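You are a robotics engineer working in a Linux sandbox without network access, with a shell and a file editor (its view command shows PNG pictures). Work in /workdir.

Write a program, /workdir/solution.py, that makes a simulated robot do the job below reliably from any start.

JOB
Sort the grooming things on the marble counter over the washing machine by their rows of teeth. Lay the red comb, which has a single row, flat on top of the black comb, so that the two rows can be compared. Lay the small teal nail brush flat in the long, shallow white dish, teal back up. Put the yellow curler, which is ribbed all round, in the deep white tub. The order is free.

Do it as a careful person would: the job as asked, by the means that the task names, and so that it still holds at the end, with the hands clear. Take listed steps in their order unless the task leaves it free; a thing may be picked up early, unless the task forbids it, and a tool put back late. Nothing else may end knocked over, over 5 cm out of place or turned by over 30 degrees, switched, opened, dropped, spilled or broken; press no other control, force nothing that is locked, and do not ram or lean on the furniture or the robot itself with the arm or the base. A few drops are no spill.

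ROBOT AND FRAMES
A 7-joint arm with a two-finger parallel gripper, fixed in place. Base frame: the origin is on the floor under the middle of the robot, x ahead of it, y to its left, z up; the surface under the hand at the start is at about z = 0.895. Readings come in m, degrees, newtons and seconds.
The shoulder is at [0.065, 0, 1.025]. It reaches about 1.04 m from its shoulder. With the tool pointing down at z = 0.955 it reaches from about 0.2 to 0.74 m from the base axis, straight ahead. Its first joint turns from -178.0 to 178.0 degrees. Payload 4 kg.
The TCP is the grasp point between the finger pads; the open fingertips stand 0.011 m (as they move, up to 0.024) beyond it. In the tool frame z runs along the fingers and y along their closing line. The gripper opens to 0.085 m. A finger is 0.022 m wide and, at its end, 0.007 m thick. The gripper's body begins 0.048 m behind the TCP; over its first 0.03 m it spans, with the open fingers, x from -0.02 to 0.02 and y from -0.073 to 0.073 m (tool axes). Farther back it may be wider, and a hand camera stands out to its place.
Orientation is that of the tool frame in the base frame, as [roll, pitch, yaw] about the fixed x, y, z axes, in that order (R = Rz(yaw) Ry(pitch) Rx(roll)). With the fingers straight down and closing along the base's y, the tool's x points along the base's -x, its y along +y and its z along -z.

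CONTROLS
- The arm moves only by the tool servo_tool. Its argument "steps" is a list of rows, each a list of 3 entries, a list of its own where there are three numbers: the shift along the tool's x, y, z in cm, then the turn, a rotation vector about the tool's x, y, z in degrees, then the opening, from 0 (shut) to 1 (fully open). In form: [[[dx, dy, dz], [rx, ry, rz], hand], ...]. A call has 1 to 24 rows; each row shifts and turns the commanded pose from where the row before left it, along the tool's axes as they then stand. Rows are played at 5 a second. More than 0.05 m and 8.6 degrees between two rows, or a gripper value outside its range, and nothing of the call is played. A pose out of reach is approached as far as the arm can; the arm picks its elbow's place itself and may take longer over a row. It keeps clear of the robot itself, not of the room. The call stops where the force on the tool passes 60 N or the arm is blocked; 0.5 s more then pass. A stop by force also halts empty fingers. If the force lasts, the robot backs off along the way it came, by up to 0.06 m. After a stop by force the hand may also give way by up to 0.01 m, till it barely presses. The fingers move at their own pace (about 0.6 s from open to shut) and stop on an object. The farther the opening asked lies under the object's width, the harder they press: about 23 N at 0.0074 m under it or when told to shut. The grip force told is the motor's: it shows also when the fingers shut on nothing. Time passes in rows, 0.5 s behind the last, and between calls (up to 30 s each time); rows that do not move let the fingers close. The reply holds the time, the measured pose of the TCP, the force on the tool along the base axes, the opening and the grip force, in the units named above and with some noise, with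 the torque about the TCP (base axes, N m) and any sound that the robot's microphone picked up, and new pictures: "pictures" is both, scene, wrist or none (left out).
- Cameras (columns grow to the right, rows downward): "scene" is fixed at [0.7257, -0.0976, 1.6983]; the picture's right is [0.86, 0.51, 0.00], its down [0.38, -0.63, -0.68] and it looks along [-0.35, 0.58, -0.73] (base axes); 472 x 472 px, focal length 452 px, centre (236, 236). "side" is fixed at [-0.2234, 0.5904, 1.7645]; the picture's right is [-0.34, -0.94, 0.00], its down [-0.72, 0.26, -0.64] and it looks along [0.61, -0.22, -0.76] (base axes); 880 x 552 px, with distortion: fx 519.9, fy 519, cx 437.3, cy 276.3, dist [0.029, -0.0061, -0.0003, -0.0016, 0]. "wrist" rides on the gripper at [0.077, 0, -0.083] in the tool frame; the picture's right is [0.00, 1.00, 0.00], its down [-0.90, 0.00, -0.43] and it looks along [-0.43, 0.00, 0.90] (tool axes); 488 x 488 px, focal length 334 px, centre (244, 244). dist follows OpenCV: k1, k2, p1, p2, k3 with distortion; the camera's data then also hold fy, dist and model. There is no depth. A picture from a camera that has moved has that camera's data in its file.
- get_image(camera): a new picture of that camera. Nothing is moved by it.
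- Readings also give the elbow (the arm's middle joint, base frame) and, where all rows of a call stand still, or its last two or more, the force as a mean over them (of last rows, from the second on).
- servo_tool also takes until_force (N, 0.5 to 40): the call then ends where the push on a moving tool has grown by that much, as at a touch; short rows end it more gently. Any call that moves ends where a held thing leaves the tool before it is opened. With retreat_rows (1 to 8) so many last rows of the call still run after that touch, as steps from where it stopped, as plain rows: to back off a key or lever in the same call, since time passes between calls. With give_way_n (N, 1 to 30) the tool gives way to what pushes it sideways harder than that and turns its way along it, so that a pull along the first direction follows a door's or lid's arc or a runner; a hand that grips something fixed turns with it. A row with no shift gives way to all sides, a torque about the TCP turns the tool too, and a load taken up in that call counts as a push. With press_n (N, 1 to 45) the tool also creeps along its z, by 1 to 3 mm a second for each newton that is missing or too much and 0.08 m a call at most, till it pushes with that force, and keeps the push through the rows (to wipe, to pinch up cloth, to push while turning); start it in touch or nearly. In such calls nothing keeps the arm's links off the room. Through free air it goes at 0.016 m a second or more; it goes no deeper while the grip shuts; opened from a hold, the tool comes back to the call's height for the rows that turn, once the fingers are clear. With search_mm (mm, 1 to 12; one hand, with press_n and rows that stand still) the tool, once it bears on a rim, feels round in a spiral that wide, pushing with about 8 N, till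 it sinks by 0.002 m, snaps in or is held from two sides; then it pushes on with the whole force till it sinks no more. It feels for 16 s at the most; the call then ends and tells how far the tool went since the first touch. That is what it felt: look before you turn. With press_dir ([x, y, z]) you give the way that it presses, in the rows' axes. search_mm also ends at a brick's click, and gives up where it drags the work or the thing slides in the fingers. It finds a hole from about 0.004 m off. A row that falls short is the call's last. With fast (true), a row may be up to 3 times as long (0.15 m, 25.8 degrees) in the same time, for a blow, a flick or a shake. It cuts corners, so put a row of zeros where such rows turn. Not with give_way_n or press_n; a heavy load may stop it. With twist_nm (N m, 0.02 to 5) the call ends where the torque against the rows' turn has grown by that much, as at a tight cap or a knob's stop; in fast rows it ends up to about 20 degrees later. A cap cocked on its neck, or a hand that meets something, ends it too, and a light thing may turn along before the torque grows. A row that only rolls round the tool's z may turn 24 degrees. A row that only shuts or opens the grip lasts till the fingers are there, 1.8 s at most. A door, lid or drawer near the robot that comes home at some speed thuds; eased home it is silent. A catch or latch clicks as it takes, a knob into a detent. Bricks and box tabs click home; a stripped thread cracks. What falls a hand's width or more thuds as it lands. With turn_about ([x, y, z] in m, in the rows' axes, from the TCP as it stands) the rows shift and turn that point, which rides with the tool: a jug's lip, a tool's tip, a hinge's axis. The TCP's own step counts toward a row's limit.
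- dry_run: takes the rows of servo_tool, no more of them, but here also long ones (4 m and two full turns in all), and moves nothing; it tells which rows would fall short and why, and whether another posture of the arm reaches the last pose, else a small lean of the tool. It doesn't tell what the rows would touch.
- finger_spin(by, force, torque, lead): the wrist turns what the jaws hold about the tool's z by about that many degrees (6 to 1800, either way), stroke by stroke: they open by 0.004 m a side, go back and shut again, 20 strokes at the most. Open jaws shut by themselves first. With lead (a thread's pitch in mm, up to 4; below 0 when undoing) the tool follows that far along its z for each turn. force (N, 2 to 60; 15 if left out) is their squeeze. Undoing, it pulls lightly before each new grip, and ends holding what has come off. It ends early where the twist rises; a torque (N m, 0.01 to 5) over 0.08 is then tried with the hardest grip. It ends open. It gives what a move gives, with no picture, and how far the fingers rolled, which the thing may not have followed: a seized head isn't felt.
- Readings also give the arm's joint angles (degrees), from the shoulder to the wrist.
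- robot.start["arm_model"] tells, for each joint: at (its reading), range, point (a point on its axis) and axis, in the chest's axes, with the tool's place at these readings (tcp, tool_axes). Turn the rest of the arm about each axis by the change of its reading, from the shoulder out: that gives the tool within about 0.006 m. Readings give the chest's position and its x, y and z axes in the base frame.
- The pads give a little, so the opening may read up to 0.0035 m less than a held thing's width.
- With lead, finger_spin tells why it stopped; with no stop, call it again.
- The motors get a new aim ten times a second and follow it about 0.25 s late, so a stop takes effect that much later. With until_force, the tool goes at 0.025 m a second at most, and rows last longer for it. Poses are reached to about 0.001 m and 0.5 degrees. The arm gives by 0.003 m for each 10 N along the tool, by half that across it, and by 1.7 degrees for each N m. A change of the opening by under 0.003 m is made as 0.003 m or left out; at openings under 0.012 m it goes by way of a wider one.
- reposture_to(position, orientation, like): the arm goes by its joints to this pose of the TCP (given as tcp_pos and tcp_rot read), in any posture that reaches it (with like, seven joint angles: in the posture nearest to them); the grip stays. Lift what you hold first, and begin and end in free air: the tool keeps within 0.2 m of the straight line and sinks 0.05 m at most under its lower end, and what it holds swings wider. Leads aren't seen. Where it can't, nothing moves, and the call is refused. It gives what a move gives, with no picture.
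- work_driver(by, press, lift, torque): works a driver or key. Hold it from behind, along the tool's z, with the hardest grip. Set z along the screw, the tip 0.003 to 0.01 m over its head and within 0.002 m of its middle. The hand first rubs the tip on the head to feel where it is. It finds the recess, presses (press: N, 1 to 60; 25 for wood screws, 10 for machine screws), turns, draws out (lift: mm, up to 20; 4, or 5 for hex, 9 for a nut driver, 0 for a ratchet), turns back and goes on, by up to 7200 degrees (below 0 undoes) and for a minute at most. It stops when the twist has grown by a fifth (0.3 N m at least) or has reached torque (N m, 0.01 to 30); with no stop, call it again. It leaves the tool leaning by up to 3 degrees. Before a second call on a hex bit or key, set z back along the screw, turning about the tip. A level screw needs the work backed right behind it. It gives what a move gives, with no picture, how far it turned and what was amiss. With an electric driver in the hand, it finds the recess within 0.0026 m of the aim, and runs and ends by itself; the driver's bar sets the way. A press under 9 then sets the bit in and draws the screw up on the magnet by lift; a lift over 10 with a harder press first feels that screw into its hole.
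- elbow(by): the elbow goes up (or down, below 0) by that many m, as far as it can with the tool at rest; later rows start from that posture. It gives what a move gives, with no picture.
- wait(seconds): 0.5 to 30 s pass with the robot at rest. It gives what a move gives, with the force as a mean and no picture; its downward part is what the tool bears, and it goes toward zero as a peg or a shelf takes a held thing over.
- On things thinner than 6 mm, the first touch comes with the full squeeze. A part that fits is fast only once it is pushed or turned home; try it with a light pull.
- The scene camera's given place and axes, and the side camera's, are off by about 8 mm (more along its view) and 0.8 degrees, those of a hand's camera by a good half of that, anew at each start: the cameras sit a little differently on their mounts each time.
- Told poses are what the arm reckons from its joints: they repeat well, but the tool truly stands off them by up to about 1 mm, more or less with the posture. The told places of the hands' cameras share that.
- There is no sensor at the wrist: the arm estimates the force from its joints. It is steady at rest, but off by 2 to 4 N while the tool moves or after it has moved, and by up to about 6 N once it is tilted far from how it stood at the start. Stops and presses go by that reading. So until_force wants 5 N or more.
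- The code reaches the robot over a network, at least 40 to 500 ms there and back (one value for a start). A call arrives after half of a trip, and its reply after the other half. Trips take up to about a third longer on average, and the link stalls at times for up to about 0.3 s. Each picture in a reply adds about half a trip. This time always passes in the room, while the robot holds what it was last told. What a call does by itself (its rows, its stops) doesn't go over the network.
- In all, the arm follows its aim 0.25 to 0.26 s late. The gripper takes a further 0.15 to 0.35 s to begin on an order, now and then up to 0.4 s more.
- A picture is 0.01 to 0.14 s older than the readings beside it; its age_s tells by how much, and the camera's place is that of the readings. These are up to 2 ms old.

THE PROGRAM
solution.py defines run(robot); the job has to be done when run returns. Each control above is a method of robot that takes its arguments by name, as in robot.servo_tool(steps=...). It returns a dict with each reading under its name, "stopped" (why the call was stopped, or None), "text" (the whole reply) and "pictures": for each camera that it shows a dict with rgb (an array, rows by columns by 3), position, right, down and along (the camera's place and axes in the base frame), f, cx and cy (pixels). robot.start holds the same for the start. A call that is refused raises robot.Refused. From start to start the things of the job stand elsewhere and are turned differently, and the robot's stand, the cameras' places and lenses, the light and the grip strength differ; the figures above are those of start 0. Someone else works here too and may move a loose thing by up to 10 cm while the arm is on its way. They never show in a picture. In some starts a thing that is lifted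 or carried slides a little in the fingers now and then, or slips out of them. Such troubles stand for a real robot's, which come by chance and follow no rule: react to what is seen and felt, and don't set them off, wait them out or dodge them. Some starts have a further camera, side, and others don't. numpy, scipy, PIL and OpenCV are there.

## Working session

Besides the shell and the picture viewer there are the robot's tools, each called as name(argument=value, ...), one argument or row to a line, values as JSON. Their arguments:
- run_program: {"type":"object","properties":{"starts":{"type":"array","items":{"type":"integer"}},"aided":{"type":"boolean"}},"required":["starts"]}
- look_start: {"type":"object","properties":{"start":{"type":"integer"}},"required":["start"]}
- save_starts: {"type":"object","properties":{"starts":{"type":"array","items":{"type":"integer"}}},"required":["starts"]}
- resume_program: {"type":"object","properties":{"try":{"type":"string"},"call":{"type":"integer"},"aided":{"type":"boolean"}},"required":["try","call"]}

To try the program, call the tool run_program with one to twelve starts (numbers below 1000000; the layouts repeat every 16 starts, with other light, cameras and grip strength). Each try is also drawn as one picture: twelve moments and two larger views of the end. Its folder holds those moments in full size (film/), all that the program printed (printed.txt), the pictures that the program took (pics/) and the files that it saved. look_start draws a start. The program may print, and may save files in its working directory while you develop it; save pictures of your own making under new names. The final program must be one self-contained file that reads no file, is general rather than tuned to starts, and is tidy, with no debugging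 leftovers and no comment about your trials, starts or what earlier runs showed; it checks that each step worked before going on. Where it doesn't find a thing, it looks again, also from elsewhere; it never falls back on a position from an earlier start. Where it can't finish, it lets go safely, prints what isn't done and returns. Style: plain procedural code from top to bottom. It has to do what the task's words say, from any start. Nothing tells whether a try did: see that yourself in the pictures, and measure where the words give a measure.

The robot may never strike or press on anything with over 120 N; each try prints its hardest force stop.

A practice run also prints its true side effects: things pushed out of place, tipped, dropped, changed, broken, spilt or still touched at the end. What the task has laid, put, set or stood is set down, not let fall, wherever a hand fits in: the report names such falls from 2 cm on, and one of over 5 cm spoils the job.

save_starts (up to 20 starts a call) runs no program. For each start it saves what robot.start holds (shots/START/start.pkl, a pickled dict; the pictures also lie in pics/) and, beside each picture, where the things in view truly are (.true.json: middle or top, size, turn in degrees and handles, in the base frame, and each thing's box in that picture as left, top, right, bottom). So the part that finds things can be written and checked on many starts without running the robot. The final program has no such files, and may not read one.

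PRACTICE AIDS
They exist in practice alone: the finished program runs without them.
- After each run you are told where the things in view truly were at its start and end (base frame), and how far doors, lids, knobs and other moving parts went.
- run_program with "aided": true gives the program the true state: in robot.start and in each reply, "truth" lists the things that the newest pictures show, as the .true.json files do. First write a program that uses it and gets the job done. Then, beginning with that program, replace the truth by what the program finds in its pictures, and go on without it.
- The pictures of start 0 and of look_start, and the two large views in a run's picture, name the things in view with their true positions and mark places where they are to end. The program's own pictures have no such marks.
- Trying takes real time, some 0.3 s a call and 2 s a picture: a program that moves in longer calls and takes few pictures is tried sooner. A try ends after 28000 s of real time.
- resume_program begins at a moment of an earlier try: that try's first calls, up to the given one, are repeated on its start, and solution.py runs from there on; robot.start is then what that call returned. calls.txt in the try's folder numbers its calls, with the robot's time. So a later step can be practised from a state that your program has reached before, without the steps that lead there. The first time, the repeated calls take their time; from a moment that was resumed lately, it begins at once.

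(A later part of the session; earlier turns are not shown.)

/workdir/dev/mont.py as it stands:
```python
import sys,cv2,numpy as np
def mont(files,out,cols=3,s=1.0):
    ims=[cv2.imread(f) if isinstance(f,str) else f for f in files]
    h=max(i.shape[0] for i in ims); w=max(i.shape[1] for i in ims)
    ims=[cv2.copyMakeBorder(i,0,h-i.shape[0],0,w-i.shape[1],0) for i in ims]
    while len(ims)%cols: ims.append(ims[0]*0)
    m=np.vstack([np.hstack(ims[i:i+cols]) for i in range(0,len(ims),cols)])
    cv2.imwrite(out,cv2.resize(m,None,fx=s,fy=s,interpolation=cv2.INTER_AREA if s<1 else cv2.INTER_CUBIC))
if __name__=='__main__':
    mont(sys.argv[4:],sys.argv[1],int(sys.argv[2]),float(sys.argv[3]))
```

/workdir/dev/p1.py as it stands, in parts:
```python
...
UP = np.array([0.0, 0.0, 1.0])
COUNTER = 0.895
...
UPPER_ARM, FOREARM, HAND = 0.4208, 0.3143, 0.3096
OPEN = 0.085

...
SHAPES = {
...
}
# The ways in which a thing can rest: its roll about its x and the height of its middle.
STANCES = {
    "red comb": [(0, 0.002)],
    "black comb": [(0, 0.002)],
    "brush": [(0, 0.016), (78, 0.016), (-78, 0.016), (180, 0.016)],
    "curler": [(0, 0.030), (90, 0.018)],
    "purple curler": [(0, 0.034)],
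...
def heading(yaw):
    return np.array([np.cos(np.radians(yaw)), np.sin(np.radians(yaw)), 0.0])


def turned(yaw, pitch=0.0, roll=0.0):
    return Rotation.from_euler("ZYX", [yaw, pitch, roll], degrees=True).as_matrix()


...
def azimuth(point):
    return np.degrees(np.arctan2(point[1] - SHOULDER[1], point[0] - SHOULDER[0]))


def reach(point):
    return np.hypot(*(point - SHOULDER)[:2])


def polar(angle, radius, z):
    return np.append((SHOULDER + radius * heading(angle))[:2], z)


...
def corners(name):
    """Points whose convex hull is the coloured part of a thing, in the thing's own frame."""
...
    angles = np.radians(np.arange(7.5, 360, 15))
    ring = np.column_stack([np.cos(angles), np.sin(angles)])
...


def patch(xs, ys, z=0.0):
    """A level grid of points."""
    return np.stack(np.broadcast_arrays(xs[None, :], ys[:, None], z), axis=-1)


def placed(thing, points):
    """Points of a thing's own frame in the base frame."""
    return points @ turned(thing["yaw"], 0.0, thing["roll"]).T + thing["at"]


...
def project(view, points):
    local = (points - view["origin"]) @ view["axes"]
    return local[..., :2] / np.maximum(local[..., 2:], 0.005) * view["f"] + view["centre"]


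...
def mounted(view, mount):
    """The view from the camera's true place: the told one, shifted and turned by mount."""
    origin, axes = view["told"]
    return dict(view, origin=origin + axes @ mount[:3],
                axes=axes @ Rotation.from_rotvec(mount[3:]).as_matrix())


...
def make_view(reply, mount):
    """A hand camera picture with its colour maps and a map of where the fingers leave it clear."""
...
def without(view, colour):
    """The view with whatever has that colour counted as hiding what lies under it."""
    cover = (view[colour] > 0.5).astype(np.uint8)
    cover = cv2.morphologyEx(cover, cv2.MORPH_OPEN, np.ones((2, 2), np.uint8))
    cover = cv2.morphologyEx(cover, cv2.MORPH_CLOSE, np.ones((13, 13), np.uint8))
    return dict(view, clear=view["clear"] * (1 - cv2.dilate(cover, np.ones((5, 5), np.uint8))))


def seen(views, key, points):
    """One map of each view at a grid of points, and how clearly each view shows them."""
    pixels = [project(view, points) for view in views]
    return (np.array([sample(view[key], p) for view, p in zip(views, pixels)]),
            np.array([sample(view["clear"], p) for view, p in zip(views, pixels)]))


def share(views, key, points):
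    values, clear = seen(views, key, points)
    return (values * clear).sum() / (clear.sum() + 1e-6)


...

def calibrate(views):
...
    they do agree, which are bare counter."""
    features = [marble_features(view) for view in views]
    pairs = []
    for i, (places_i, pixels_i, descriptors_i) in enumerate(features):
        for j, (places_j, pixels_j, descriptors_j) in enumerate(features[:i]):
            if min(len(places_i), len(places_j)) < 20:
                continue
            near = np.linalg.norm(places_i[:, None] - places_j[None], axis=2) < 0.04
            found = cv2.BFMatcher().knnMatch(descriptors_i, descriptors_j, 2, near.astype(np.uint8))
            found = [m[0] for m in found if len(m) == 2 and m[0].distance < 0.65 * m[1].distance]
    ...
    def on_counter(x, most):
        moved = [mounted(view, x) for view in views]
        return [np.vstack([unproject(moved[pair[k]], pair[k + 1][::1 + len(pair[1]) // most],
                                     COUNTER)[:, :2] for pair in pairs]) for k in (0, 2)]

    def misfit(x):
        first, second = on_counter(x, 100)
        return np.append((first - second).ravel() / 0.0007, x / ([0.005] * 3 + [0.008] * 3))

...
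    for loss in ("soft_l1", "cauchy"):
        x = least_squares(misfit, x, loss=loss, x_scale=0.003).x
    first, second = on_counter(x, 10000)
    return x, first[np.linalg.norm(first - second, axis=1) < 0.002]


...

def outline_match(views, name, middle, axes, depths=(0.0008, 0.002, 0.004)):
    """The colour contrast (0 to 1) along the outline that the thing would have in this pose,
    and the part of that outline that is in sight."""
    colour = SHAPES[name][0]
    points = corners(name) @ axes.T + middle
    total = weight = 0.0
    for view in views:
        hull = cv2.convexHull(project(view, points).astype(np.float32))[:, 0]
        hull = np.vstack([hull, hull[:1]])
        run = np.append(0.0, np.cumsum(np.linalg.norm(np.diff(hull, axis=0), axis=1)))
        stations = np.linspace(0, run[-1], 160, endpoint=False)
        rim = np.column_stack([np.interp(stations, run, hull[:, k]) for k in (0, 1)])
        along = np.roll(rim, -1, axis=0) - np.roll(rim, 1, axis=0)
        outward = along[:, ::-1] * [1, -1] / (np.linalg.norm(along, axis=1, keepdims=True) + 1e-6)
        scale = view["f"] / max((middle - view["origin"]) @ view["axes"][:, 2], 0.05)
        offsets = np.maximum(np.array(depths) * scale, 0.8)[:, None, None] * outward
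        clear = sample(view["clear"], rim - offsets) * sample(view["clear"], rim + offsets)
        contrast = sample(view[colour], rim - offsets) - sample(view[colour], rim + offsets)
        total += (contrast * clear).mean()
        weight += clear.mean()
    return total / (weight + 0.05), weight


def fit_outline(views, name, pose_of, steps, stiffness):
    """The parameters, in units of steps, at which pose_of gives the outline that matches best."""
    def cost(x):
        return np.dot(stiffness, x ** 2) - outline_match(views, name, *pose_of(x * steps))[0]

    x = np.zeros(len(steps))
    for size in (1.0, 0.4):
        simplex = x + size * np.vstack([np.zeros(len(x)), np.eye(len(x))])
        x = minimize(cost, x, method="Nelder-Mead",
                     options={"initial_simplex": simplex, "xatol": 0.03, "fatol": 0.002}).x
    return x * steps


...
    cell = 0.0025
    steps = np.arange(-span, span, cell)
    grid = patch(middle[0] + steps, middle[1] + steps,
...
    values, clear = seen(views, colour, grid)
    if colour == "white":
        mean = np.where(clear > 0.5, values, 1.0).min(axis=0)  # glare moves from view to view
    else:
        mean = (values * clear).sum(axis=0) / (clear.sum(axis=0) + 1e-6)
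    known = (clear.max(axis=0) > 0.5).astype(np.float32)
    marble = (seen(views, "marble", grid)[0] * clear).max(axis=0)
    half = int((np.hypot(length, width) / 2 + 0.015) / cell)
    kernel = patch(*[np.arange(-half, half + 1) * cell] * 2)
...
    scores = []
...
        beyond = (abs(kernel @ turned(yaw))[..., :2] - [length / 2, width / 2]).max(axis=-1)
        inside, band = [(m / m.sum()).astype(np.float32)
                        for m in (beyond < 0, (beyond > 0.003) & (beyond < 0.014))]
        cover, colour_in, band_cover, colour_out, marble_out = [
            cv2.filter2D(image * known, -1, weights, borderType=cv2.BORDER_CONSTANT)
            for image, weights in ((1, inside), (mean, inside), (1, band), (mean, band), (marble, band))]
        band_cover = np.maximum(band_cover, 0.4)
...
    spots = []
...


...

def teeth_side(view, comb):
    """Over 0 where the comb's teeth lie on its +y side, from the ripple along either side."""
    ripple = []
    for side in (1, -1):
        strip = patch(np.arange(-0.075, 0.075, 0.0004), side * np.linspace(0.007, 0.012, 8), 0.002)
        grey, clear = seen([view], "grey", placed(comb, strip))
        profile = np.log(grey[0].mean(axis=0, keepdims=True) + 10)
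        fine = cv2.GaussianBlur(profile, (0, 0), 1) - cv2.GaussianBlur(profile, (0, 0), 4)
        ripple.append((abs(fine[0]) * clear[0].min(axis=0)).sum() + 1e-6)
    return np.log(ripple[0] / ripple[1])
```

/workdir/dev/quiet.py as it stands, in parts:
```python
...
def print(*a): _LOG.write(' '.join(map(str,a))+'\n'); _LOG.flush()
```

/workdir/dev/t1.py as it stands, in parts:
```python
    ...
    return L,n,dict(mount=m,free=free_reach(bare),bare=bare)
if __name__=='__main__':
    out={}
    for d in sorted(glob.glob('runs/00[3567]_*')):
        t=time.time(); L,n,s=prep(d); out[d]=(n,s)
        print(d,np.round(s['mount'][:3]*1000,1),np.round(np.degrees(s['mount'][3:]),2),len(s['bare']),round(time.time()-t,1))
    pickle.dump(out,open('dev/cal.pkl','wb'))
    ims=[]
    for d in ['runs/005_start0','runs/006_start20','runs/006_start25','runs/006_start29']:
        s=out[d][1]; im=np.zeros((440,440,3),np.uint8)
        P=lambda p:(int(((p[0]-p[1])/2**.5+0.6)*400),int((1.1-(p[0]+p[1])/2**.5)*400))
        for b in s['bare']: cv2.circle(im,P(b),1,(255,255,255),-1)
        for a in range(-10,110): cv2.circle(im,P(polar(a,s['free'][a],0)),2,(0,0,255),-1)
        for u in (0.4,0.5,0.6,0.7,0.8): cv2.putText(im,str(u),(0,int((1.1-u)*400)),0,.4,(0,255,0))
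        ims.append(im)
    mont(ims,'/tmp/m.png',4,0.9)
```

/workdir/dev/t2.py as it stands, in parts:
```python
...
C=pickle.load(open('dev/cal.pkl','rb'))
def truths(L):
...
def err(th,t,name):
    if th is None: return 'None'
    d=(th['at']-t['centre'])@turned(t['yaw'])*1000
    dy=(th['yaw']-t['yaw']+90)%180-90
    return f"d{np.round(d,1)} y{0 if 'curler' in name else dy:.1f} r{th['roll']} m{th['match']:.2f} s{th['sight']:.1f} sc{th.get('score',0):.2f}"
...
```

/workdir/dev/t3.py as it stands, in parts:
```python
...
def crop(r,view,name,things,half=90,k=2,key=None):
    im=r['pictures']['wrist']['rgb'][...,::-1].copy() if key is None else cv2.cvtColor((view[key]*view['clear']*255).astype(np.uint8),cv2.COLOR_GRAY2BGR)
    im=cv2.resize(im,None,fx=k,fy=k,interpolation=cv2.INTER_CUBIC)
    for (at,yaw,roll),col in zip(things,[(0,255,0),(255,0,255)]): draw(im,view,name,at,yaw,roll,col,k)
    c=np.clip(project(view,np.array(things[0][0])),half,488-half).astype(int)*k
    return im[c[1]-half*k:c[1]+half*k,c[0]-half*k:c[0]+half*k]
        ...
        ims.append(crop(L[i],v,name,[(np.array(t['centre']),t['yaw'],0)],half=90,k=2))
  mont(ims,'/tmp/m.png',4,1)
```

```bash
cd /workdir; python - <<'E'
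import re
s=open('dev/p1.py').read()
a=s.index('# The part of each thing that shows'); b=s.index('# The ways in which')
s=s[:a]+'''# The part of each thing that shows its colour: length, width and corner radius at its top, how far
# its foot is set in, and its bottom and top, measured from the thing's middle.
SHAPES = {
    "red comb": ("red", 0.169, 0.0295, 0.002, 0.0, -0.001, 0.001),
    "black comb": ("black", 0.169, 0.029, 0.002, 0.0, -0.001, 0.001),
    "brush": ("teal", 0.079, 0.0335, 0.012, 0.0, 0.004, 0.015),
    "curler": ("yellow", 0.0375, 0.0375, 0.0187, 0.0, -0.030, 0.030),
    "purple curler": ("purple", 0.035, 0.035, 0.0175, 0.0, -0.030, 0.030),
    "dish": ("white", 0.188, 0.090, 0.016, 0.0, 0.003, 0.006),
    "tub": ("white", 0.158, 0.123, 0.018, 0.011, -0.039, 0.039),
}
'''+s[b:]
a=s.index('    _, length, width, radius, bottom, top = SHAPES[name]'); b=s.index('def patch')
s=s[:a]+'''    _, length, width, radius, inset, bottom, top = SHAPES[name]
    angles = np.radians(np.arange(7.5, 360, 15))
    ring = np.column_stack([np.cos(angles), np.sin(angles)])
    centres = np.sign(ring) * [length / 2 - radius, width / 2 - radius]
    return np.vstack([np.insert(centres + r * ring, 2, z, axis=1)
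                      for r, z in ((radius, top), (radius - inset, bottom))])


'''+s[b:]
a=s.index('def calibrate'); b=s.index('    features = [marble')
s=s[:a]+'''def calibrate(views):
    """The camera's mounting error that makes the views of the marble agree, and the spots at which
    they do agree, which are bare counter."""
'''+s[b:]
s=s.replace("COUNTER + x[6])[:, :2]","COUNTER)[:, :2]").replace("[0.008] * 3 + [0.001]","[0.008] * 3").replace("x = np.zeros(7)","x = np.zeros(6)").replace("return x[:6], COUNTER + x[6], first","return x, first").replace("mount[3:6]","mount[3:]")
a=s.index('def search'); b=s.index('def teeth_side')
s=s[:a]+'''def search(views, name, middle, span):
    """The likeliest spots and yaws near middle: the thing's footprint has its colour there, and
    marble lies around it."""
    colour, length, width, _, _, bottom, top = SHAPES[name]
    cell = 0.0025
    steps = np.arange(-span, span, cell)
    grid = patch(middle[0] + steps, middle[1] + steps,
                 COUNTER + STANCES[name][0][1] + (top if colour == "white" else (bottom + top) / 2))
    values, clear = seen(views, colour, grid)
    if colour == "white":
        mean = np.where(clear > 0.5, values, 1.0).min(axis=0)  # glare moves from view to view
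    else:
        mean = (values * clear).sum(axis=0) / (clear.sum(axis=0) + 1e-6)
    known = (clear.max(axis=0) > 0.5).astype(np.float32)
    marble = (seen(views, "marble", grid)[0] * clear).max(axis=0)
    half = int((np.hypot(length, width) / 2 + 0.015) / cell)
    kernel = patch(*[np.arange(-half, half + 1) * cell] * 2)
    yaws = range(0, 180, 5) if length > width else [0]
    scores = []
    for yaw in yaws:
        beyond = (abs(kernel @ turned(yaw))[..., :2] - [length / 2, width / 2]).max(axis=-1)
        inside, band = [(m / m.sum()).astype(np.float32)
                        for m in (beyond < 0, (beyond > 0.003) & (beyond < 0.014))]
        cover, colour_in, band_cover, colour_out, marble_out = [
            cv2.filter2D(image * known, -1, weights, borderType=cv2.BORDER_CONSTANT)
            for image, weights in ((1, inside), (mean, inside), (1, band), (mean, band), (marble, band))]
        band_cover = np.maximum(band_cover, 0.4)
        contrast = colour_in / np.maximum(cover, 0.6) - colour_out / band_cover
        scores.append(contrast * (0.4 + 0.6 * marble_out / band_cover))
    best, turn = np.max(scores, axis=0), np.argmax(scores, axis=0)
    least = max(0.05, 0.5 * best.max())
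    spots = []
    while len(spots) < 3 and best.max() > least:
        index = np.unravel_index(best.argmax(), best.shape)
        spots.append((grid[index], yaws[turn[index]], best[index]))
        best[np.linalg.norm(grid - grid[index], axis=-1) < length / 2] = 0.0
    return spots


def fit_stance(views, name, spot, yaw, roll, height):
    start = np.append(spot[:2], COUNTER + height)
    views = [view for view in views if seen([view], "clear", start[None, None])[0].sum() > 0.5] or views
    x = fit_outline(views, name, lambda x: (start + x[:3], turned(yaw + x[3], 0.0, roll)),
                    np.array([0.004, 0.004, 0.004, 5.0]), np.array([0.0, 0.0, 0.02, 0.0]))
    thing = {"at": start + x[:3], "yaw": yaw + x[3], "roll": roll}
    thing["match"], thing["sight"] = outline_match(views, name, thing["at"],
                                                   turned(thing["yaw"], 0.0, roll))
    if name == "brush":
        middle_line = patch(np.linspace(-0.022, 0.022, 12), np.linspace(-0.004, 0.004, 3))
        if roll == 0:
            thing["match"] *= share(views, "teal", placed(thing, middle_line + 0.016 * UP))
        else:
            bristles = placed(thing, middle_line + [0, 0.012 * np.sin(np.radians(roll)), -0.012])
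            thing["match"] *= (1 - share(views, "teal", bristles)) * (
                0.6 + 0.4 * share(views, "white", bristles))
    return thing


def locate(views, name, middle, span):
    """The pose of a thing within span of middle, or None where the views don't show it."""
    if name == "black comb":
        views = [without(view, "red") for view in views]
    fits = [dict(fit_stance(views, name, spot, yaw + more, roll, height), score=score)
            for spot, yaw, score in search(views, name, middle, span)
            for roll, height in STANCES[name]
            for more in ((0, 45, 90, 135) if name == "curler" and roll else (0,))]
    global FITS; FITS = fits
    return max(fits, key=lambda fit: fit["match"] * np.sqrt(fit["score"]), default=None)


'''+s[b:]
open('dev/p1.py','w').write(s)
s=open('dev/t1.py').read()
s=s.replace("m,z,bare=","m,bare=").replace("counter=z,","").replace("round(s['counter'],4),","")
open('dev/t1.py','w').write(s)
s=open('dev/t2.py').read()
a=s.index("if __name__")
s=s[:a]+'''if __name__=='__main__':
  import p1
  R={}
  for d,(n,s) in C.items():
    L=pickle.load(open(d+'/log.pkl','rb')); T=truths(L)[n]
    V=[make_view(r,s['mount']) for r in L[1:1+n]]
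    for name in sys.argv[1:]:
        th=locate(V,name,polar(50,0.55,0),0.48)
        if name not in T: continue
        t=T[name]
        dd=(th['at']-t['centre'])@turned(t['yaw'])*1000; dy=0 if 'curler' in name else (th['yaw']-t['yaw']+90)%180-90
        false=[f for f in p1.FITS if np.linalg.norm(f['at']-t['centre'])>0.04]
        other=[f for f in p1.FITS if np.linalg.norm(f['at']-t['centre'])<0.04 and f['roll']!=0]
        R.setdefault(name,[]).append([*dd,dy,th['match'],th['score'],th['sight'],max([f['match'] for f in false],default=0),max([f['score'] for f in false],default=0),max([f['match'] for f in other],default=0)])
        if np.hypot(*dd[:2])>4: print(d,name,err(th,t,name))
  np.set_printoptions(suppress=True,precision=2,linewidth=150)
  for name,r in R.items():
    r=np.array(r); print(name,'dx dy dz yaw match score sight falsematch falsescore otherstance\\n min',r.min(0),'\\n med',np.median(r,0),'\\n max',r.max(0))
'''
open('dev/t2.py','w').write(s)
E
python dev/t1.py; python dev/t2.py "red comb" "black comb" brush curler dish tub
```

```text
runs/003_start1 [ 0.8 -2.1 -3.7] [-0.1   0.12 -0.36] 1683 1.9
runs/003_start12 [-0.8 -3.7  0.4] [-0.05  0.27  0.49] 2960 1.5
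runs/003_start15 [ 3.4  1.3 14.3] [ 0.03 -0.14 -0.03] 3548 1.8
runs/003_start2 [-3.5 -4.4  4.7] [-0.1   0.12  0.13] 3317 1.9
runs/003_start5 [ 0.6 -1.8  3.5] [-0.03  0.14  0.08] 3826 1.8
runs/003_start9 [ 0.7 -3.4 11.5] [0.1  0.05 0.2 ] 3419 1.6
runs/005_start0 [ 0.3 -2.5 15. ] [ 0.   -0.44  0.49] 3645 2.6
runs/006_start19 [ -0.5  -4.6 -11.4] [ 0.14 -0.3   0.12] 4233 2.3
runs/006_start20 [ 0.  -1.9  7.4] [-0.55  0.04  0.39] 4449 2.3
runs/006_start22 [1.  2.8 0.1] [ 0.17 -0.16  0.28] 5027 2.4
runs/006_start23 [-1.3 -2.3  2. ] [ 0.37 -0.11  0.39] 4161 2.4
runs/006_start24 [-1.5 -0.9 -6.4] [-0.19 -0.24  0.04] 4077 2.2
runs/006_start25 [ 1.9 -2.6 -9.4] [-0.26 -0.06  0.36] 4562 2.4
runs/006_start26 [-2.8  5.1 -0.4] [ 0.12  0.44 -0.19] 4074 2.2
runs/006_start27 [-0.6  3.4 -1.4] [-0.13  0.41 -0.45] 4617 2.4
runs/006_start29 [ 6.3 -0.3 -2.5] [-0.    0.07 -0.28] 4360 2.6
runs/006_start30 [ 3.8  3.8 -7.1] [ 0.09 -0.4   0.14] 4757 2.5
runs/007_start29 [ 6.  0. -2.] [ 0.03  0.13 -0.3 ] 1848 1.4
runs/003_start15 black comb d[-3.427e+02  4.060e+01 -2.000e-01] y-84.4 r0 m0.60 s0.5 sc0.42
runs/003_start5 black comb d[-264.6  222.5   -2. ] y-24.8 r0 m0.54 s0.8 sc0.80
runs/003_start9 tub d[-24.1   1.8   2.2] y-0.2 r0 m0.31 s1.1 sc0.84
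runs/005_start0 tub d[-12.5   1.5   2.6] y0.4 r0 m0.36 s1.3 sc0.70
runs/006_start19 tub d[-19.1  -0.4   1.3] y0.8 r0 m0.35 s1.1 sc0.86
runs/006_start23 black comb d[-3.677e+02  1.502e+02  1.000e-01] y7.5 r0 m0.57 s0.3 sc0.59
runs/006_start23 tub d[-17.4   1.    4.3] y0.1 r0 m0.46 s1.3 sc0.78
runs/006_start24 tub d[-30.7   0.1   1.1] y0.7 r0 m0.30 s1.1 sc0.77
runs/006_start25 tub d[-28.5   0.4   2.2] y0.7 r0 m0.30 s1.1 sc0.76
red comb dx dy dz yaw match score sight falsematch falsescore otherstance
 min [-1.81 -1.66 -1.37 -0.72  0.58  0.75  1.54  0.    0.    0.  ] 
 med [ 0.13  0.84  0.05 -0.11  0.7   0.79  4.55  0.    0.    0.  ] 
 max [2.7  2.32 0.55 0.62 0.8  0.88 5.99 0.71 0.5  0.  ]
black comb dx dy dz yaw match score sight falsematch falsescore otherstance
 min [-367.66   -2.65   -1.96  -84.4     0.41    0.42    0.31    0.      0.      0.  ] 
 med [-0.27 -0.1  -0.62 -0.29  0.6   0.76  4.34  0.48  0.6   0.  ] 
 max [  2.96 222.52   0.95   7.45   0.75   0.88   5.49   0.6    0.8    0.  ]
brush dx dy dz yaw match score sight falsematch falsescore otherstance
 min [-2.11 -2.55 -1.12 -1.28  0.69  0.86  2.    0.    0.    0.01] 
 med [-0.87  0.11 -0.5  -0.16  0.86  0.93  3.    0.    0.    0.21] 
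 max [1.2  1.55 0.15 1.32 0.92 0.95 4.9  0.   0.   0.38]
curler dx dy dz yaw match score sight falsematch falsescore otherstance
 min [-2.18 -1.45  0.71  0.    0.61  0.56  2.78  0.    0.    0.19] 
 med [ 0.22 -0.17  1.61  0.    0.67  0.67  4.    0.    0.    0.24] 
 max [2.38 1.48 3.11 0.   0.77 0.77 5.56 0.43 0.47 0.37]
dish dx dy dz yaw match score sight falsematch falsescore otherstance
 min [-2.09 -1.56 -0.99 -0.33  0.78  0.88  2.    0.    0.    0.  ] 
 med [-0.28  0.15  0.01  0.05  0.91  0.95  2.99  0.13  0.51  0.  ] 
 max [3.7  1.59 1.7  0.48 0.93 0.97 4.1  0.34 0.82 0.  ]
tub dx dy dz yaw match score sight falsematch falsescore otherstance
 min [-30.7   -3.45   1.02  -0.24   0.3    0.57   1.     0.     0.     0.  ] 
 med [-0.94 -0.27  2.56  0.11  0.61  0.73  1.33  0.12  0.43  0.  ] 
 max [1.69 1.75 6.33 0.82 0.88 0.86 2.25 0.26 0.58 0.  ]
```

```bash
cd /workdir; cat > dev/t6.py <<'E'
import sys
sys.path.insert(0,'dev')
from t3 import *
import p1
ims=[]
for d,(n,s) in C.items():
    L=pickle.load(open(d+'/log.pkl','rb')); T=truths(L)[n]
    V=[make_view(r,s['mount']) for r in L[1:1+n]]
    for name in ['black comb','red comb']:
        locate(V,name,polar(50,0.55,0),0.48)
        for f in p1.FITS:
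            if np.linalg.norm(f['at']-T[name]['centre'])>0.04 and f['match']>0.3:
                i=int(np.argmax([outline_match([v],name,f['at'],turned(f['yaw']))[1] for v in V]))
                im=crop(L[1+i],V[i],name,[(f['at'],f['yaw'],0)],half=110,k=1).copy()
                cv2.putText(im,f"{name[:3]} m{f['match']:.2f} s{f['sight']:.1f} sc{f['score']:.2f}",(0,12),0,.45,(0,255,255))
                cv2.putText(im,f"az{azimuth(f['at']):.0f} r{reach(f['at']):.2f}",(0,28),0,.45,(0,255,255))
                ims.append(im)
print(len(ims)); mont(ims[:24],'/tmp/m.png',6,1)
E
python dev/t6.py
```

```text
30
```

View /tmp/m.png

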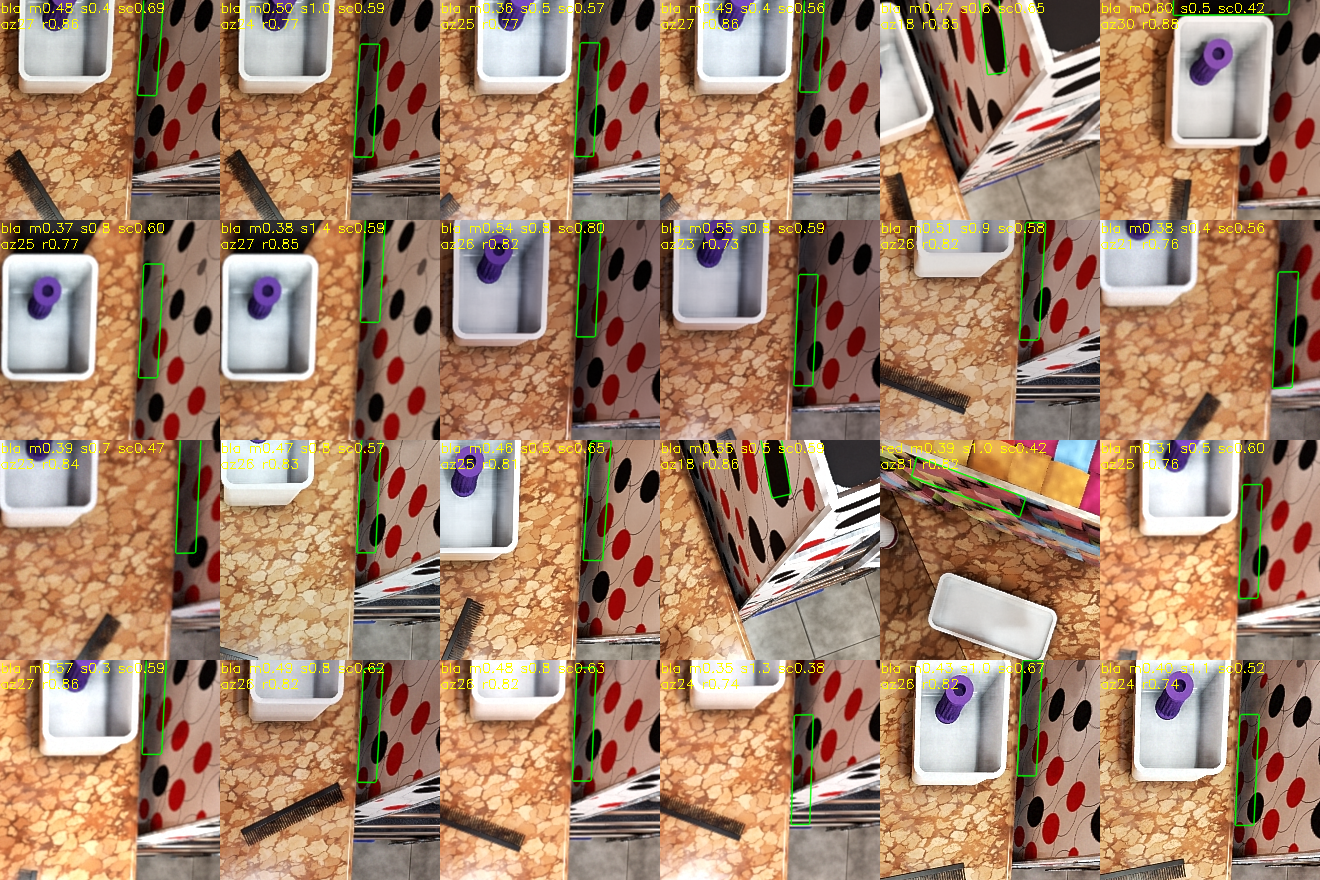

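```bash
cd /workdir; python - <<'E'
s=open('dev/p1.py').read()
s=s.replace('''key=lambda fit: fit["match"] * np.sqrt(fit["score"]), default=None)''','''key=lambda fit: fit["match"] * np.sqrt(fit["score"] * min(fit["sight"], 3)), default=None)''')
open('dev/p1.py','w').write(s)
E
cat > dev/t7.py <<'E'
import sys
sys.path.insert(0,'dev')
from t2 import *
import p1
np.set_printoptions(suppress=True,precision=2,linewidth=150)
TAGS={'curler hover':'curler','curler near':'curler','curler at':'curler','brush hover':'brush','brush near':'brush','brush grip':'brush','left dish':'brush','red hover':'red comb','red near':'red comb','red grip':'red comb','left comb':'red comb','over dish':'dish','over tub':'tub','left tub':'curler','back':'curler'}
R={}
for d,(n,s) in C.items():
    if '005' not in d and '006' not in d: continue
    L=pickle.load(open(d+'/log.pkl','rb')); TT=truths(L)
    for i,r in enumerate(L):
        if d[-2:] in('22','24','25') and r['tag'] in('before tub',): break
        if r['tag'] not in TAGS: continue
        name=TAGS[r['tag']]; t=TT[i][name]
        if r['tag']=='left comb': t=dict(TT[n]['black comb']); t['centre']=np.add(t['centre'],[0,0,.004])
        v=make_view(r,s['mount'])
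        th=locate([v],name,np.array(t['centre'])+[0.01,0.01,0],0.16)
        if th is None: print(d,r['tag'],'None'); continue
        dd=(th['at']-t['centre'])@turned(t['yaw'])*1000; dy=0 if 'curler' in name else (th['yaw']-t['yaw']+90)%180-90
        other=[f for f in p1.FITS if f['roll']!=0]
        R.setdefault(r['tag'],[]).append([*dd,dy,th['match'],th['score'],th['sight'],max([f['match'] for f in other],default=0)])
        if np.hypot(*dd[:2])>4 or th['roll']: print(d,r['tag'],err(th,t,name))
print('dx dy dz yaw match score sight otherstance')
for name,r in R.items():
    r=np.array(r); print(name,len(r),'\n min',r.min(0),'\n max',r.max(0))
E
python dev/t7.py
```

```text
runs/005_start0 back d[-18.1  10.2  -5.5] y0.0 r0 m0.51 s0.2 sc0.21
runs/005_start0 over dish d[-74.5   1.2  -0.7] y-0.7 r0 m0.62 s0.4 sc0.58
runs/006_start19 left tub d[ -8.1 -50.6 -16.4] y0.0 r90 m0.65 s1.0 sc0.24
runs/006_start19 back d[ -7.7 -47.8 -14.9] y0.0 r90 m0.72 s1.0 sc0.25
runs/006_start19 brush near d[ 4.1  0.5 -2.5] y0.1 r0 m0.87 s1.0 sc0.79
runs/006_start19 over dish d[-79.5  -0.7  -1.3] y-0.5 r0 m0.42 s0.4 sc0.51
runs/006_start20 curler near d[-10.2   5.1  -0.2] y0.0 r0 m0.28 s1.0 sc0.63
runs/006_start20 over tub d[40.6 -1.2  0.4] y0.1 r0 m0.51 s0.6 sc0.67
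runs/006_start20 back None
runs/006_start20 brush near d[10.4 -9.1  0. ] y3.6 r180 m0.42 s0.5 sc0.37
runs/006_start20 brush grip d[ 5.5 -2.2  1.1] y10.8 r180 m0.30 s0.4 sc0.15
runs/006_start20 left dish d[25.3 -4.  -0.3] y-64.7 r0 m0.17 s0.3 sc0.33
runs/006_start23 left tub d[ -0.7 -66.6   1. ] y0.0 r0 m0.83 s1.0 sc0.50
runs/006_start23 back d[ -1.6 -47.7  -5.2] y0.0 r0 m0.61 s0.4 sc0.31
runs/006_start23 brush near d[-11.4  -6.4  -3.6] y0.5 r0 m0.80 s1.0 sc0.82
runs/006_start23 brush grip d[1.5 4.5 1.5] y0.9 r0 m0.67 s0.4 sc0.67
runs/006_start23 left dish d[-9.  12.9  0. ] y-0.6 r78 m0.45 s0.3 sc0.33
runs/006_start26 curler at d[  9.2  -9.5 -11.3] y0.0 r90 m0.31 s0.8 sc0.40
runs/006_start26 over tub d[49.4  0.3 -0.5] y0.4 r0 m0.49 s0.6 sc0.62
runs/006_start26 back None
runs/006_start26 over dish d[-74.7  -0.1  -3.1] y-0.6 r0 m0.55 s0.4 sc0.49
runs/006_start26 left comb d[-44.8 -52.8  -3.5] y57.4 r0 m0.41 s0.6 sc0.33
runs/006_start27 back None
runs/006_start29 curler near d[ 20.1   2.1 -11.1] y0.0 r90 m0.29 s0.9 sc0.72
runs/006_start29 curler at d[ 14.4   1.5 -11.8] y0.0 r90 m0.29 s0.8 sc0.28
runs/006_start29 over tub d[35.3 -2.4  2.2] y-0.1 r0 m0.44 s0.6 sc0.44
runs/006_start29 back None
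runs/006_start29 over dish d[-84.7  -0.3  -1.2] y1.0 r0 m0.50 s0.4 sc0.52
runs/006_start30 back d[ 21.3 -15.6 -18.7] y0.0 r90 m0.57 s0.3 sc0.28
runs/006_start30 over dish d[-74.1   0.1  -0.9] y-0.5 r0 m0.54 s0.4 sc0.60
dx dy dz yaw match score sight otherstance
curler hover 11 
 min [-1.28 -1.03 -2.51  0.    0.66  0.63  1.    0.16] 
 max [1.3  1.2  4.25 0.   0.92 0.82 1.   0.3 ]
curler near 11 
 min [-10.22  -1.19 -11.08   0.     0.28   0.49   0.87   0.25] 
 max [20.09  5.08  2.68  0.    0.93  0.84  1.    0.38]
curler at 11 
 min [ -1.79  -9.47 -11.75   0.     0.29   0.28   0.79   0.24] 
 max [14.44  1.54  2.3   0.    0.95  0.8   1.    0.38]
over tub 8 
 min [-0.18 -2.44 -0.48 -0.12  0.44  0.4   0.6   0.  ] 
 max [49.4   0.97  2.45  0.39  0.85  0.67  0.75  0.  ]
left tub 8 
 min [ -8.11 -66.64 -16.43   0.     0.65   0.24   1.     0.29] 
 max [2.71 2.35 1.05 0.   0.85 0.54 1.   0.65]
back 4 
 min [-18.07 -47.8  -18.73   0.     0.51   0.21   0.23   0.5 ] 
 max [21.3  10.22 -5.16  0.    0.72  0.31  1.    0.72]
brush hover 8 
 min [-2.25 -0.75 -3.26 -0.53  0.87  0.7   1.    0.  ] 
 max [ 2.2   1.3  -1.4   0.78  0.93  0.95  1.    0.01]
brush near 8 
 min [-11.44  -9.15  -3.58  -0.21   0.42   0.37   0.5    0.  ] 
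 max [10.45  0.85  0.02  3.64  0.92  0.92  1.    0.49]
brush grip 8 
 min [-3.29 -2.22 -2.48 -0.33  0.3   0.15  0.38  0.  ] 
 max [ 5.49  4.47  1.48 10.84  0.91  0.88  0.68  0.4 ]
over dish 8 
 min [-84.71  -0.71  -3.09  -0.71   0.42   0.49   0.35   0.  ] 
 max [ 1.11  1.42 -0.67  1.    0.92  0.92  0.75  0.  ]
left dish 8 
 min [ -8.98  -4.    -3.15 -64.74   0.17   0.33   0.34   0.  ] 
 max [25.34 12.86  0.02  0.15  0.93  0.65  1.    0.45]
red hover 8 
 min [-1.86 -0.61 -0.69 -0.31  0.74  0.56  1.    0.  ] 
 max [2.39 1.27 0.73 0.55 0.89 0.93 1.   0.  ]
red near 8 
 min [-3.23 -0.67 -1.01 -0.33  0.67  0.56  1.    0.  ] 
 max [1.4  1.38 1.83 0.63 0.89 0.96 1.   0.  ]
red grip 8 
 min [-3.66 -1.17 -0.74 -0.19  0.69  0.57  0.71  0.  ] 
 max [1.69 1.02 0.95 0.36 0.84 0.9  0.8  0.  ]
left comb 8 
 min [-44.76 -52.81  -3.47  -0.2    0.41   0.33   0.65   0.  ] 
 max [ 1.87  1.05  0.47 57.4   0.9   0.95  1.    0.  ]
```

```bash
cd /workdir; cat > dev/t8.py <<'E'
import sys
sys.path.insert(0,'dev')
from t3 import *
ims=[]
for a in sys.argv[1:]:
    st,tag,name=a.split(':')
    d=[k for k in C if k.endswith('start'+st) and '003' not in k][0] if not st.startswith('runs') else st
    n,s=C[d]; L=pickle.load(open(d+'/log.pkl','rb')); TT=truths(L)
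    i=[r['tag'] for r in L].index(tag); v=make_view(L[i],s['mount']); t=TT[i][name]
    th=locate([v],name,np.array(t['centre'])+[0.01,0.01,0],0.16)
    things=[(np.array(t['centre']),t['yaw'],0)]+([(th['at'],th['yaw'],th['roll'])] if th else [])
    for key in (None,SHAPES[name][0]): ims.append(crop(L[i],v,name,things,half=244,k=1,key=key))
mont(ims,'/tmp/m.png',6,0.5)
E
python dev/t8.py "20:curler near:curler" "26:curler at:curler" "29:curler near:curler" "0:over dish:dish" "19:over dish:dish" "29:over dish:dish" "20:over tub:tub" "26:over tub:tub" "29:over tub:tub" "19:left tub:curler" "23:left tub:curler" "20:left tub:curler"
```

```text
(no output)
```

View /tmp/m.png

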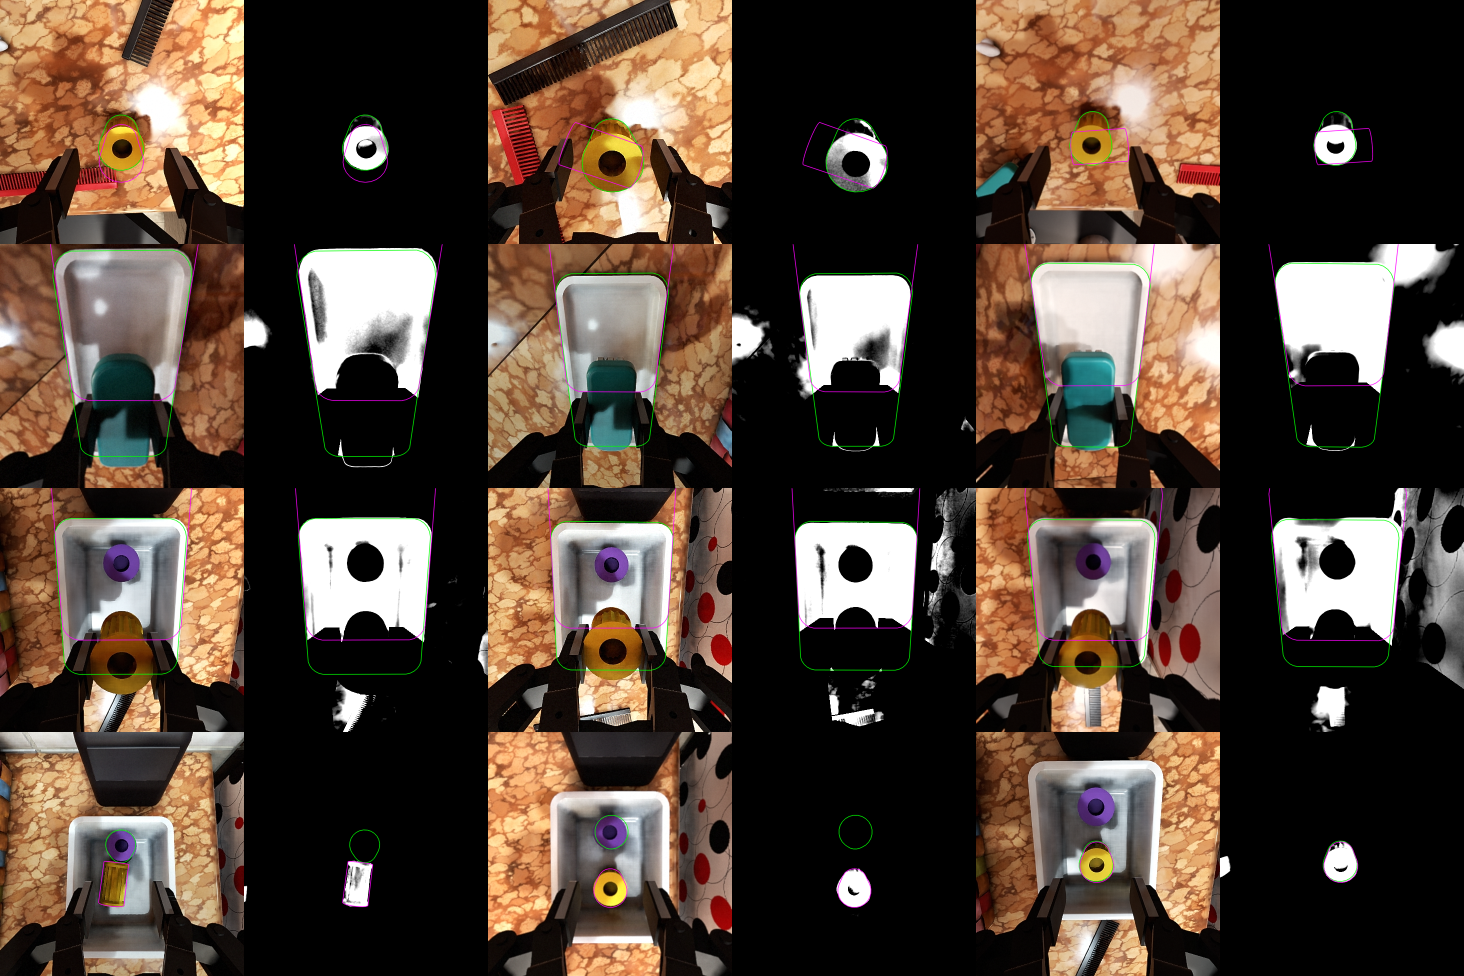

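```bash
cd /workdir; python - <<'E'
s=open('dev/p1.py').read()
a=s.index('def fit_outline'); b=s.index('def teeth_side')
s=s[:a]+'''def fit_outline(views, name, pose_of, steps, stiffness):
    """The parameters, in units of steps, at which pose_of gives the outline that matches best."""
    def cost(x, depths):
        return np.dot(stiffness, x ** 2) - outline_match(views, name, *pose_of(x * steps), depths)[0]

    x = np.zeros(len(steps))
    for size, depths in ((1.2, (0.002, 0.005, 0.009)), (0.4, EDGE_DEPTHS)):
        simplex = x + size * np.vstack([np.zeros(len(x)), np.eye(len(x))])
        x = minimize(cost, x, (depths,), method="Nelder-Mead",
                     options={"initial_simplex": simplex, "xatol": size / 15, "fatol": 0.003}).x
    return x * steps


def search(views, name, roll, height, middle, span):
    """The likeliest poses near middle: the thing's footprint has its colour there, and marble lies
    around it."""
    colour = SHAPES[name][0]
    points = corners(name) @ turned(0.0, 0.0, roll).T
    low, high = points.min(axis=0), points.max(axis=0)
    size = (high - low)[:2]
    cell = 0.0025
    steps = np.arange(-span, span, cell)
    grid = patch(middle[0] + steps, middle[1] + steps,
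                 COUNTER + height + high[2] * (0.5 if roll else 0.9))
    values, clear = seen(views, colour, grid)
    if colour == "white":
        mean = np.where(clear > 0.5, values, 1.0).min(axis=0)  # glare moves from view to view
    else:
        mean = (values * clear).sum(axis=0) / (clear.sum(axis=0) + 1e-6)
    known = (clear.max(axis=0) > 0.5).astype(np.float32)
    marble = (seen(views, "marble", grid)[0] * clear).max(axis=0)
    half = int((np.hypot(*size) / 2 + 0.015) / cell)
    kernel = patch(*[np.arange(-half, half + 1) * cell] * 2)
    yaws = range(0, 180, 5 if size.max() > 0.1 else 10) if np.ptp(size) > 0.01 else [0]
    scores = []
    for yaw in yaws:
        beyond = (abs(kernel @ turned(yaw))[..., :2] - size / 2).max(axis=-1)
        inside, band = [(m / m.sum()).astype(np.float32)
                        for m in (beyond < 0, (beyond > 0.003) & (beyond < 0.014))]
        cover, colour_in, band_cover, colour_out, marble_out = [
            cv2.filter2D(image * known, -1, weights, borderType=cv2.BORDER_CONSTANT)
            for image, weights in ((1, inside), (mean, inside), (1, band), (mean, band), (marble, band))]
        band_cover = np.maximum(band_cover, 0.4)
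        contrast = colour_in / np.maximum(cover, 0.6) - colour_out / band_cover
        scores.append(contrast * (0.4 + 0.6 * marble_out / band_cover))
    best, turn = np.max(scores, axis=0), np.argmax(scores, axis=0)
    least = max(0.05, 0.6 * best.max())
    poses = []
    while len(poses) < 3 and best.max() > least:
        index = np.unravel_index(best.argmax(), best.shape)
        yaw = yaws[turn[index]]
        spot = grid[index] - heading(yaw + 90) * (low[1] + high[1]) / 2
        poses.append({"at": np.append(spot[:2], COUNTER + height), "yaw": yaw, "roll": roll})
        best[np.linalg.norm(grid - grid[index], axis=-1) < size.max() / 2] = 0.0
    return poses


def refine(views, name, guess):
    """The pose near a guess that fits the views, with how well it fits."""
    roll = guess["roll"]
    start = np.append(guess["at"][:2], COUNTER + dict(STANCES[name])[roll])
    x = fit_outline(views, name, lambda x: (start + x[:3], turned(guess["yaw"] + x[3], 0.0, roll)),
                    np.array([0.004, 0.004, 0.004, 5.0]), np.array([0.0, 0.0, 0.02, 0.0]))
    thing = {"at": start + x[:3], "yaw": guess["yaw"] + x[3], "roll": roll}
    thing["match"], thing["sight"] = outline_match(views, name, thing["at"],
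                                                   turned(thing["yaw"], 0.0, roll))
    if name == "brush":
        middle_line = patch(np.linspace(-0.022, 0.022, 12), np.linspace(-0.004, 0.004, 3))
        if roll == 0:
            thing["match"] *= share(views, "teal", placed(thing, middle_line + 0.016 * UP))
        else:
            bristles = placed(thing, middle_line + [0, 0.012 * np.sin(np.radians(roll)), -0.012])
            thing["match"] *= (1 - share(views, "teal", bristles)) * (
                0.6 + 0.4 * share(views, "white", bristles))
    return thing


def locate(views, name, middle, span, last=None):
    """The pose of a thing within span of middle, or None where the views don't show it."""
    if name == "black comb":
        views = [without(view, "red") for view in views]
    guesses = [pose for stance in STANCES[name] for pose in search(views, name, *stance, middle, span)]
    fits = [refine(views, name, guess) for guess in guesses + ([last] if last else [])]
    global FITS; FITS = fits
    return max(fits, key=lambda fit: fit["match"] * np.sqrt(min(fit["sight"], 3)), default=None)


'''+s[b:]
s=s.replace("depths=(0.0008, 0.002, 0.004)):","depths=EDGE_DEPTHS):").replace("OPEN = 0.085\n","OPEN = 0.085\nEDGE_DEPTHS = (0.0008, 0.002, 0.004)\n")
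s=s.replace('''    for view in views:
        hull = cv2.convexHull(project(view, points)''','''    for view in views:
        if abs(project(view, middle) - view["centre"]).max() > 1.3 * view["centre"][0]:
            continue
        hull = cv2.convexHull(project(view, points)''')
open('dev/p1.py','w').write(s)
for f in ('t2','t7'):
    s=open(f'dev/{f}.py').read()
    s=s.replace("th['score']","0").replace("f['score']","0")
    s=s.replace("+[0.01,0.01,0],0.16)","+[0.01,0.01,0],0.16,dict(at=np.add(t['centre'],[0.002,-0.002,0]),yaw=t['yaw']+1,roll=0) if name in('dish','tub') else None)")
    s=s.replace(",'back':'curler'","")
    open(f'dev/{f}.py','w').write(s)
E
(time python dev/t2.py "red comb" "black comb" brush curler dish tub) > /tmp/a.txt 2>&1 & python dev/t7.py | grep -v "^ *m[ia][nx]" ; python dev/t7.py | grep -A2 "^curler\|^over"; wait; cat /tmp/a.txt
```

```text
runs/006_start19 left tub d[ -8.1 -50.6 -16.5] y0.0 r90 m0.65 s1.0 sc0.00
runs/006_start19 brush near d[ 4.1  0.4 -2.4] y0.1 r0 m0.87 s1.0 sc0.00
runs/006_start20 brush near d[10.4 -9.1  0.1] y3.6 r180 m0.42 s0.5 sc0.00
runs/006_start20 brush grip d[  4.8 -16.6   1. ] y-23.5 r180 m0.25 s0.4 sc0.00
runs/006_start20 left dish d[ 21.6 -26.2   0. ] y88.9 r78 m0.15 s0.4 sc0.00
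runs/006_start23 left tub d[ -0.7 -66.7   1. ] y0.0 r0 m0.83 s1.0 sc0.00
runs/006_start23 brush near d[-10.7  -7.3  -2.2] y-0.5 r0 m0.79 s1.0 sc0.00
runs/006_start23 brush grip d[1.2 4.8 0.9] y0.7 r0 m0.67 s0.4 sc0.00
runs/006_start23 left dish d[-12.2  10.8   2.8] y-1.4 r180 m0.45 s0.3 sc0.00
runs/006_start26 left comb d[-46.6 -55.5  -3.8] y57.3 r0 m0.42 s0.6 sc0.00
runs/006_start30 red grip d[-5.  -1.  -1.4] y-0.2 r0 m0.76 s0.7 sc0.00
dx dy dz yaw match score sight otherstance
curler hover 11 
curler near 11 
curler at 11 
over tub 8 
left tub 8 
brush hover 8 
brush near 8 
brush grip 8 
over dish 8 
left dish 8 
red hover 8 
red near 8 
red grip 8 
left comb 8 
curler hover 11 
 min [-1.35 -1.05 -2.57  0.    0.66  0.    1.    0.25] 
 max [1.34 1.15 4.05 0.   0.92 0.   1.   0.34]
curler near 11 
 min [-1.41 -1.19 -1.68  0.    0.63  0.    1.    0.23] 
 max [1.66 0.67 2.59 0.   0.93 0.   1.   0.37]
curler at 11 
 min [-1.77 -1.23 -1.08  0.    0.47  0.    0.96  0.23] 
 max [1.82 0.48 2.3  0.   0.95 0.   1.   0.39]
over tub 8 
 min [-0.84 -2.38 -0.16  0.03  0.6   0.    0.66  0.  ] 
 max [1.55 0.94 2.44 0.36 0.85 0.   0.8  0.  ]
--
over dish 8 
 min [-1.07 -1.05 -2.36 -0.34  0.69  0.    0.73  0.  ] 
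 max [ 1.37  1.46 -0.85  0.64  0.92  0.    0.77  0.  ]
runs/006_start19 tub d[-15.3  -0.3   1.3] y0.9 r0 m0.27 s1.4 sc0.00
runs/006_start25 tub d[-25.4   0.6   1.4] y1.1 r0 m0.22 s1.4 sc0.00
runs/007_start29 tub d[ 1.5 -6.2  0.8] y3.8 r0 m0.31 s1.5 sc0.00
red comb dx dy dz yaw match score sight falsematch falsescore otherstance
 min [-1.82 -1.68 -1.29 -0.69  0.58  0.    1.88  0.    0.    0.  ] 
 med [ 0.2   0.79  0.14 -0.03  0.7   0.    4.8   0.    0.    0.  ] 
 max [2.96 2.27 0.7  0.63 0.78 0.   5.99 0.71 0.   0.  ]
black comb dx dy dz yaw match score sight falsematch falsescore otherstance
 min [-1.1  -2.41 -1.59 -0.79  0.41  0.    2.92  0.    0.    0.  ] 
 med [ 0.09 -0.22 -0.65 -0.22  0.61  0.    4.53  0.47  0.    0.  ] 
 max [1.74 1.46 1.49 0.52 0.75 0.   5.49 0.54 0.   0.  ]
brush dx dy dz yaw match score sight falsematch falsescore otherstance
 min [-2.13 -2.43 -1.1  -1.07  0.69  0.    2.    0.    0.    0.2 ] 
 med [-0.79  0.11 -0.53 -0.06  0.86  0.    3.47  0.    0.    0.29] 
 max [1.22 1.61 0.17 1.44 0.92 0.   4.9  0.13 0.   0.36]
curler dx dy dz yaw match score sight falsematch falsescore otherstance
 min [-2.07 -1.47  0.72  0.    0.61  0.    3.18  0.    0.    0.18] 
 med [ 0.25 -0.17  1.58  0.    0.66  0.    4.34  0.    0.    0.23] 
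 max [2.37 1.34 2.83 0.   0.77 0.   5.56 0.43 0.   0.35]
dish dx dy dz yaw match score sight falsematch falsescore otherstance
 min [-2.06 -1.53 -1.   -0.29  0.78  0.    2.35  0.    0.    0.  ] 
 med [-0.27  0.14  0.03  0.01  0.91  0.    3.22  0.    0.    0.  ] 
 max [3.73 1.52 1.71 0.47 0.93 0.   4.2  0.4  0.   0.  ]
tub dx dy dz yaw match score sight falsematch falsescore otherstance
 min [-25.44  -6.15   0.78  -0.27   0.22   0.     0.89   0.     0.     0.  ] 
 med [-0.2  -0.23  2.34  0.16  0.57  0.    1.54  0.    0.    0.  ] 
 max [1.95 1.8  5.23 3.81 0.83 0.   2.54 0.29 0.   0.  ]

real	2m53.380s
user	2m48.958s
sys	0m1.630s
```

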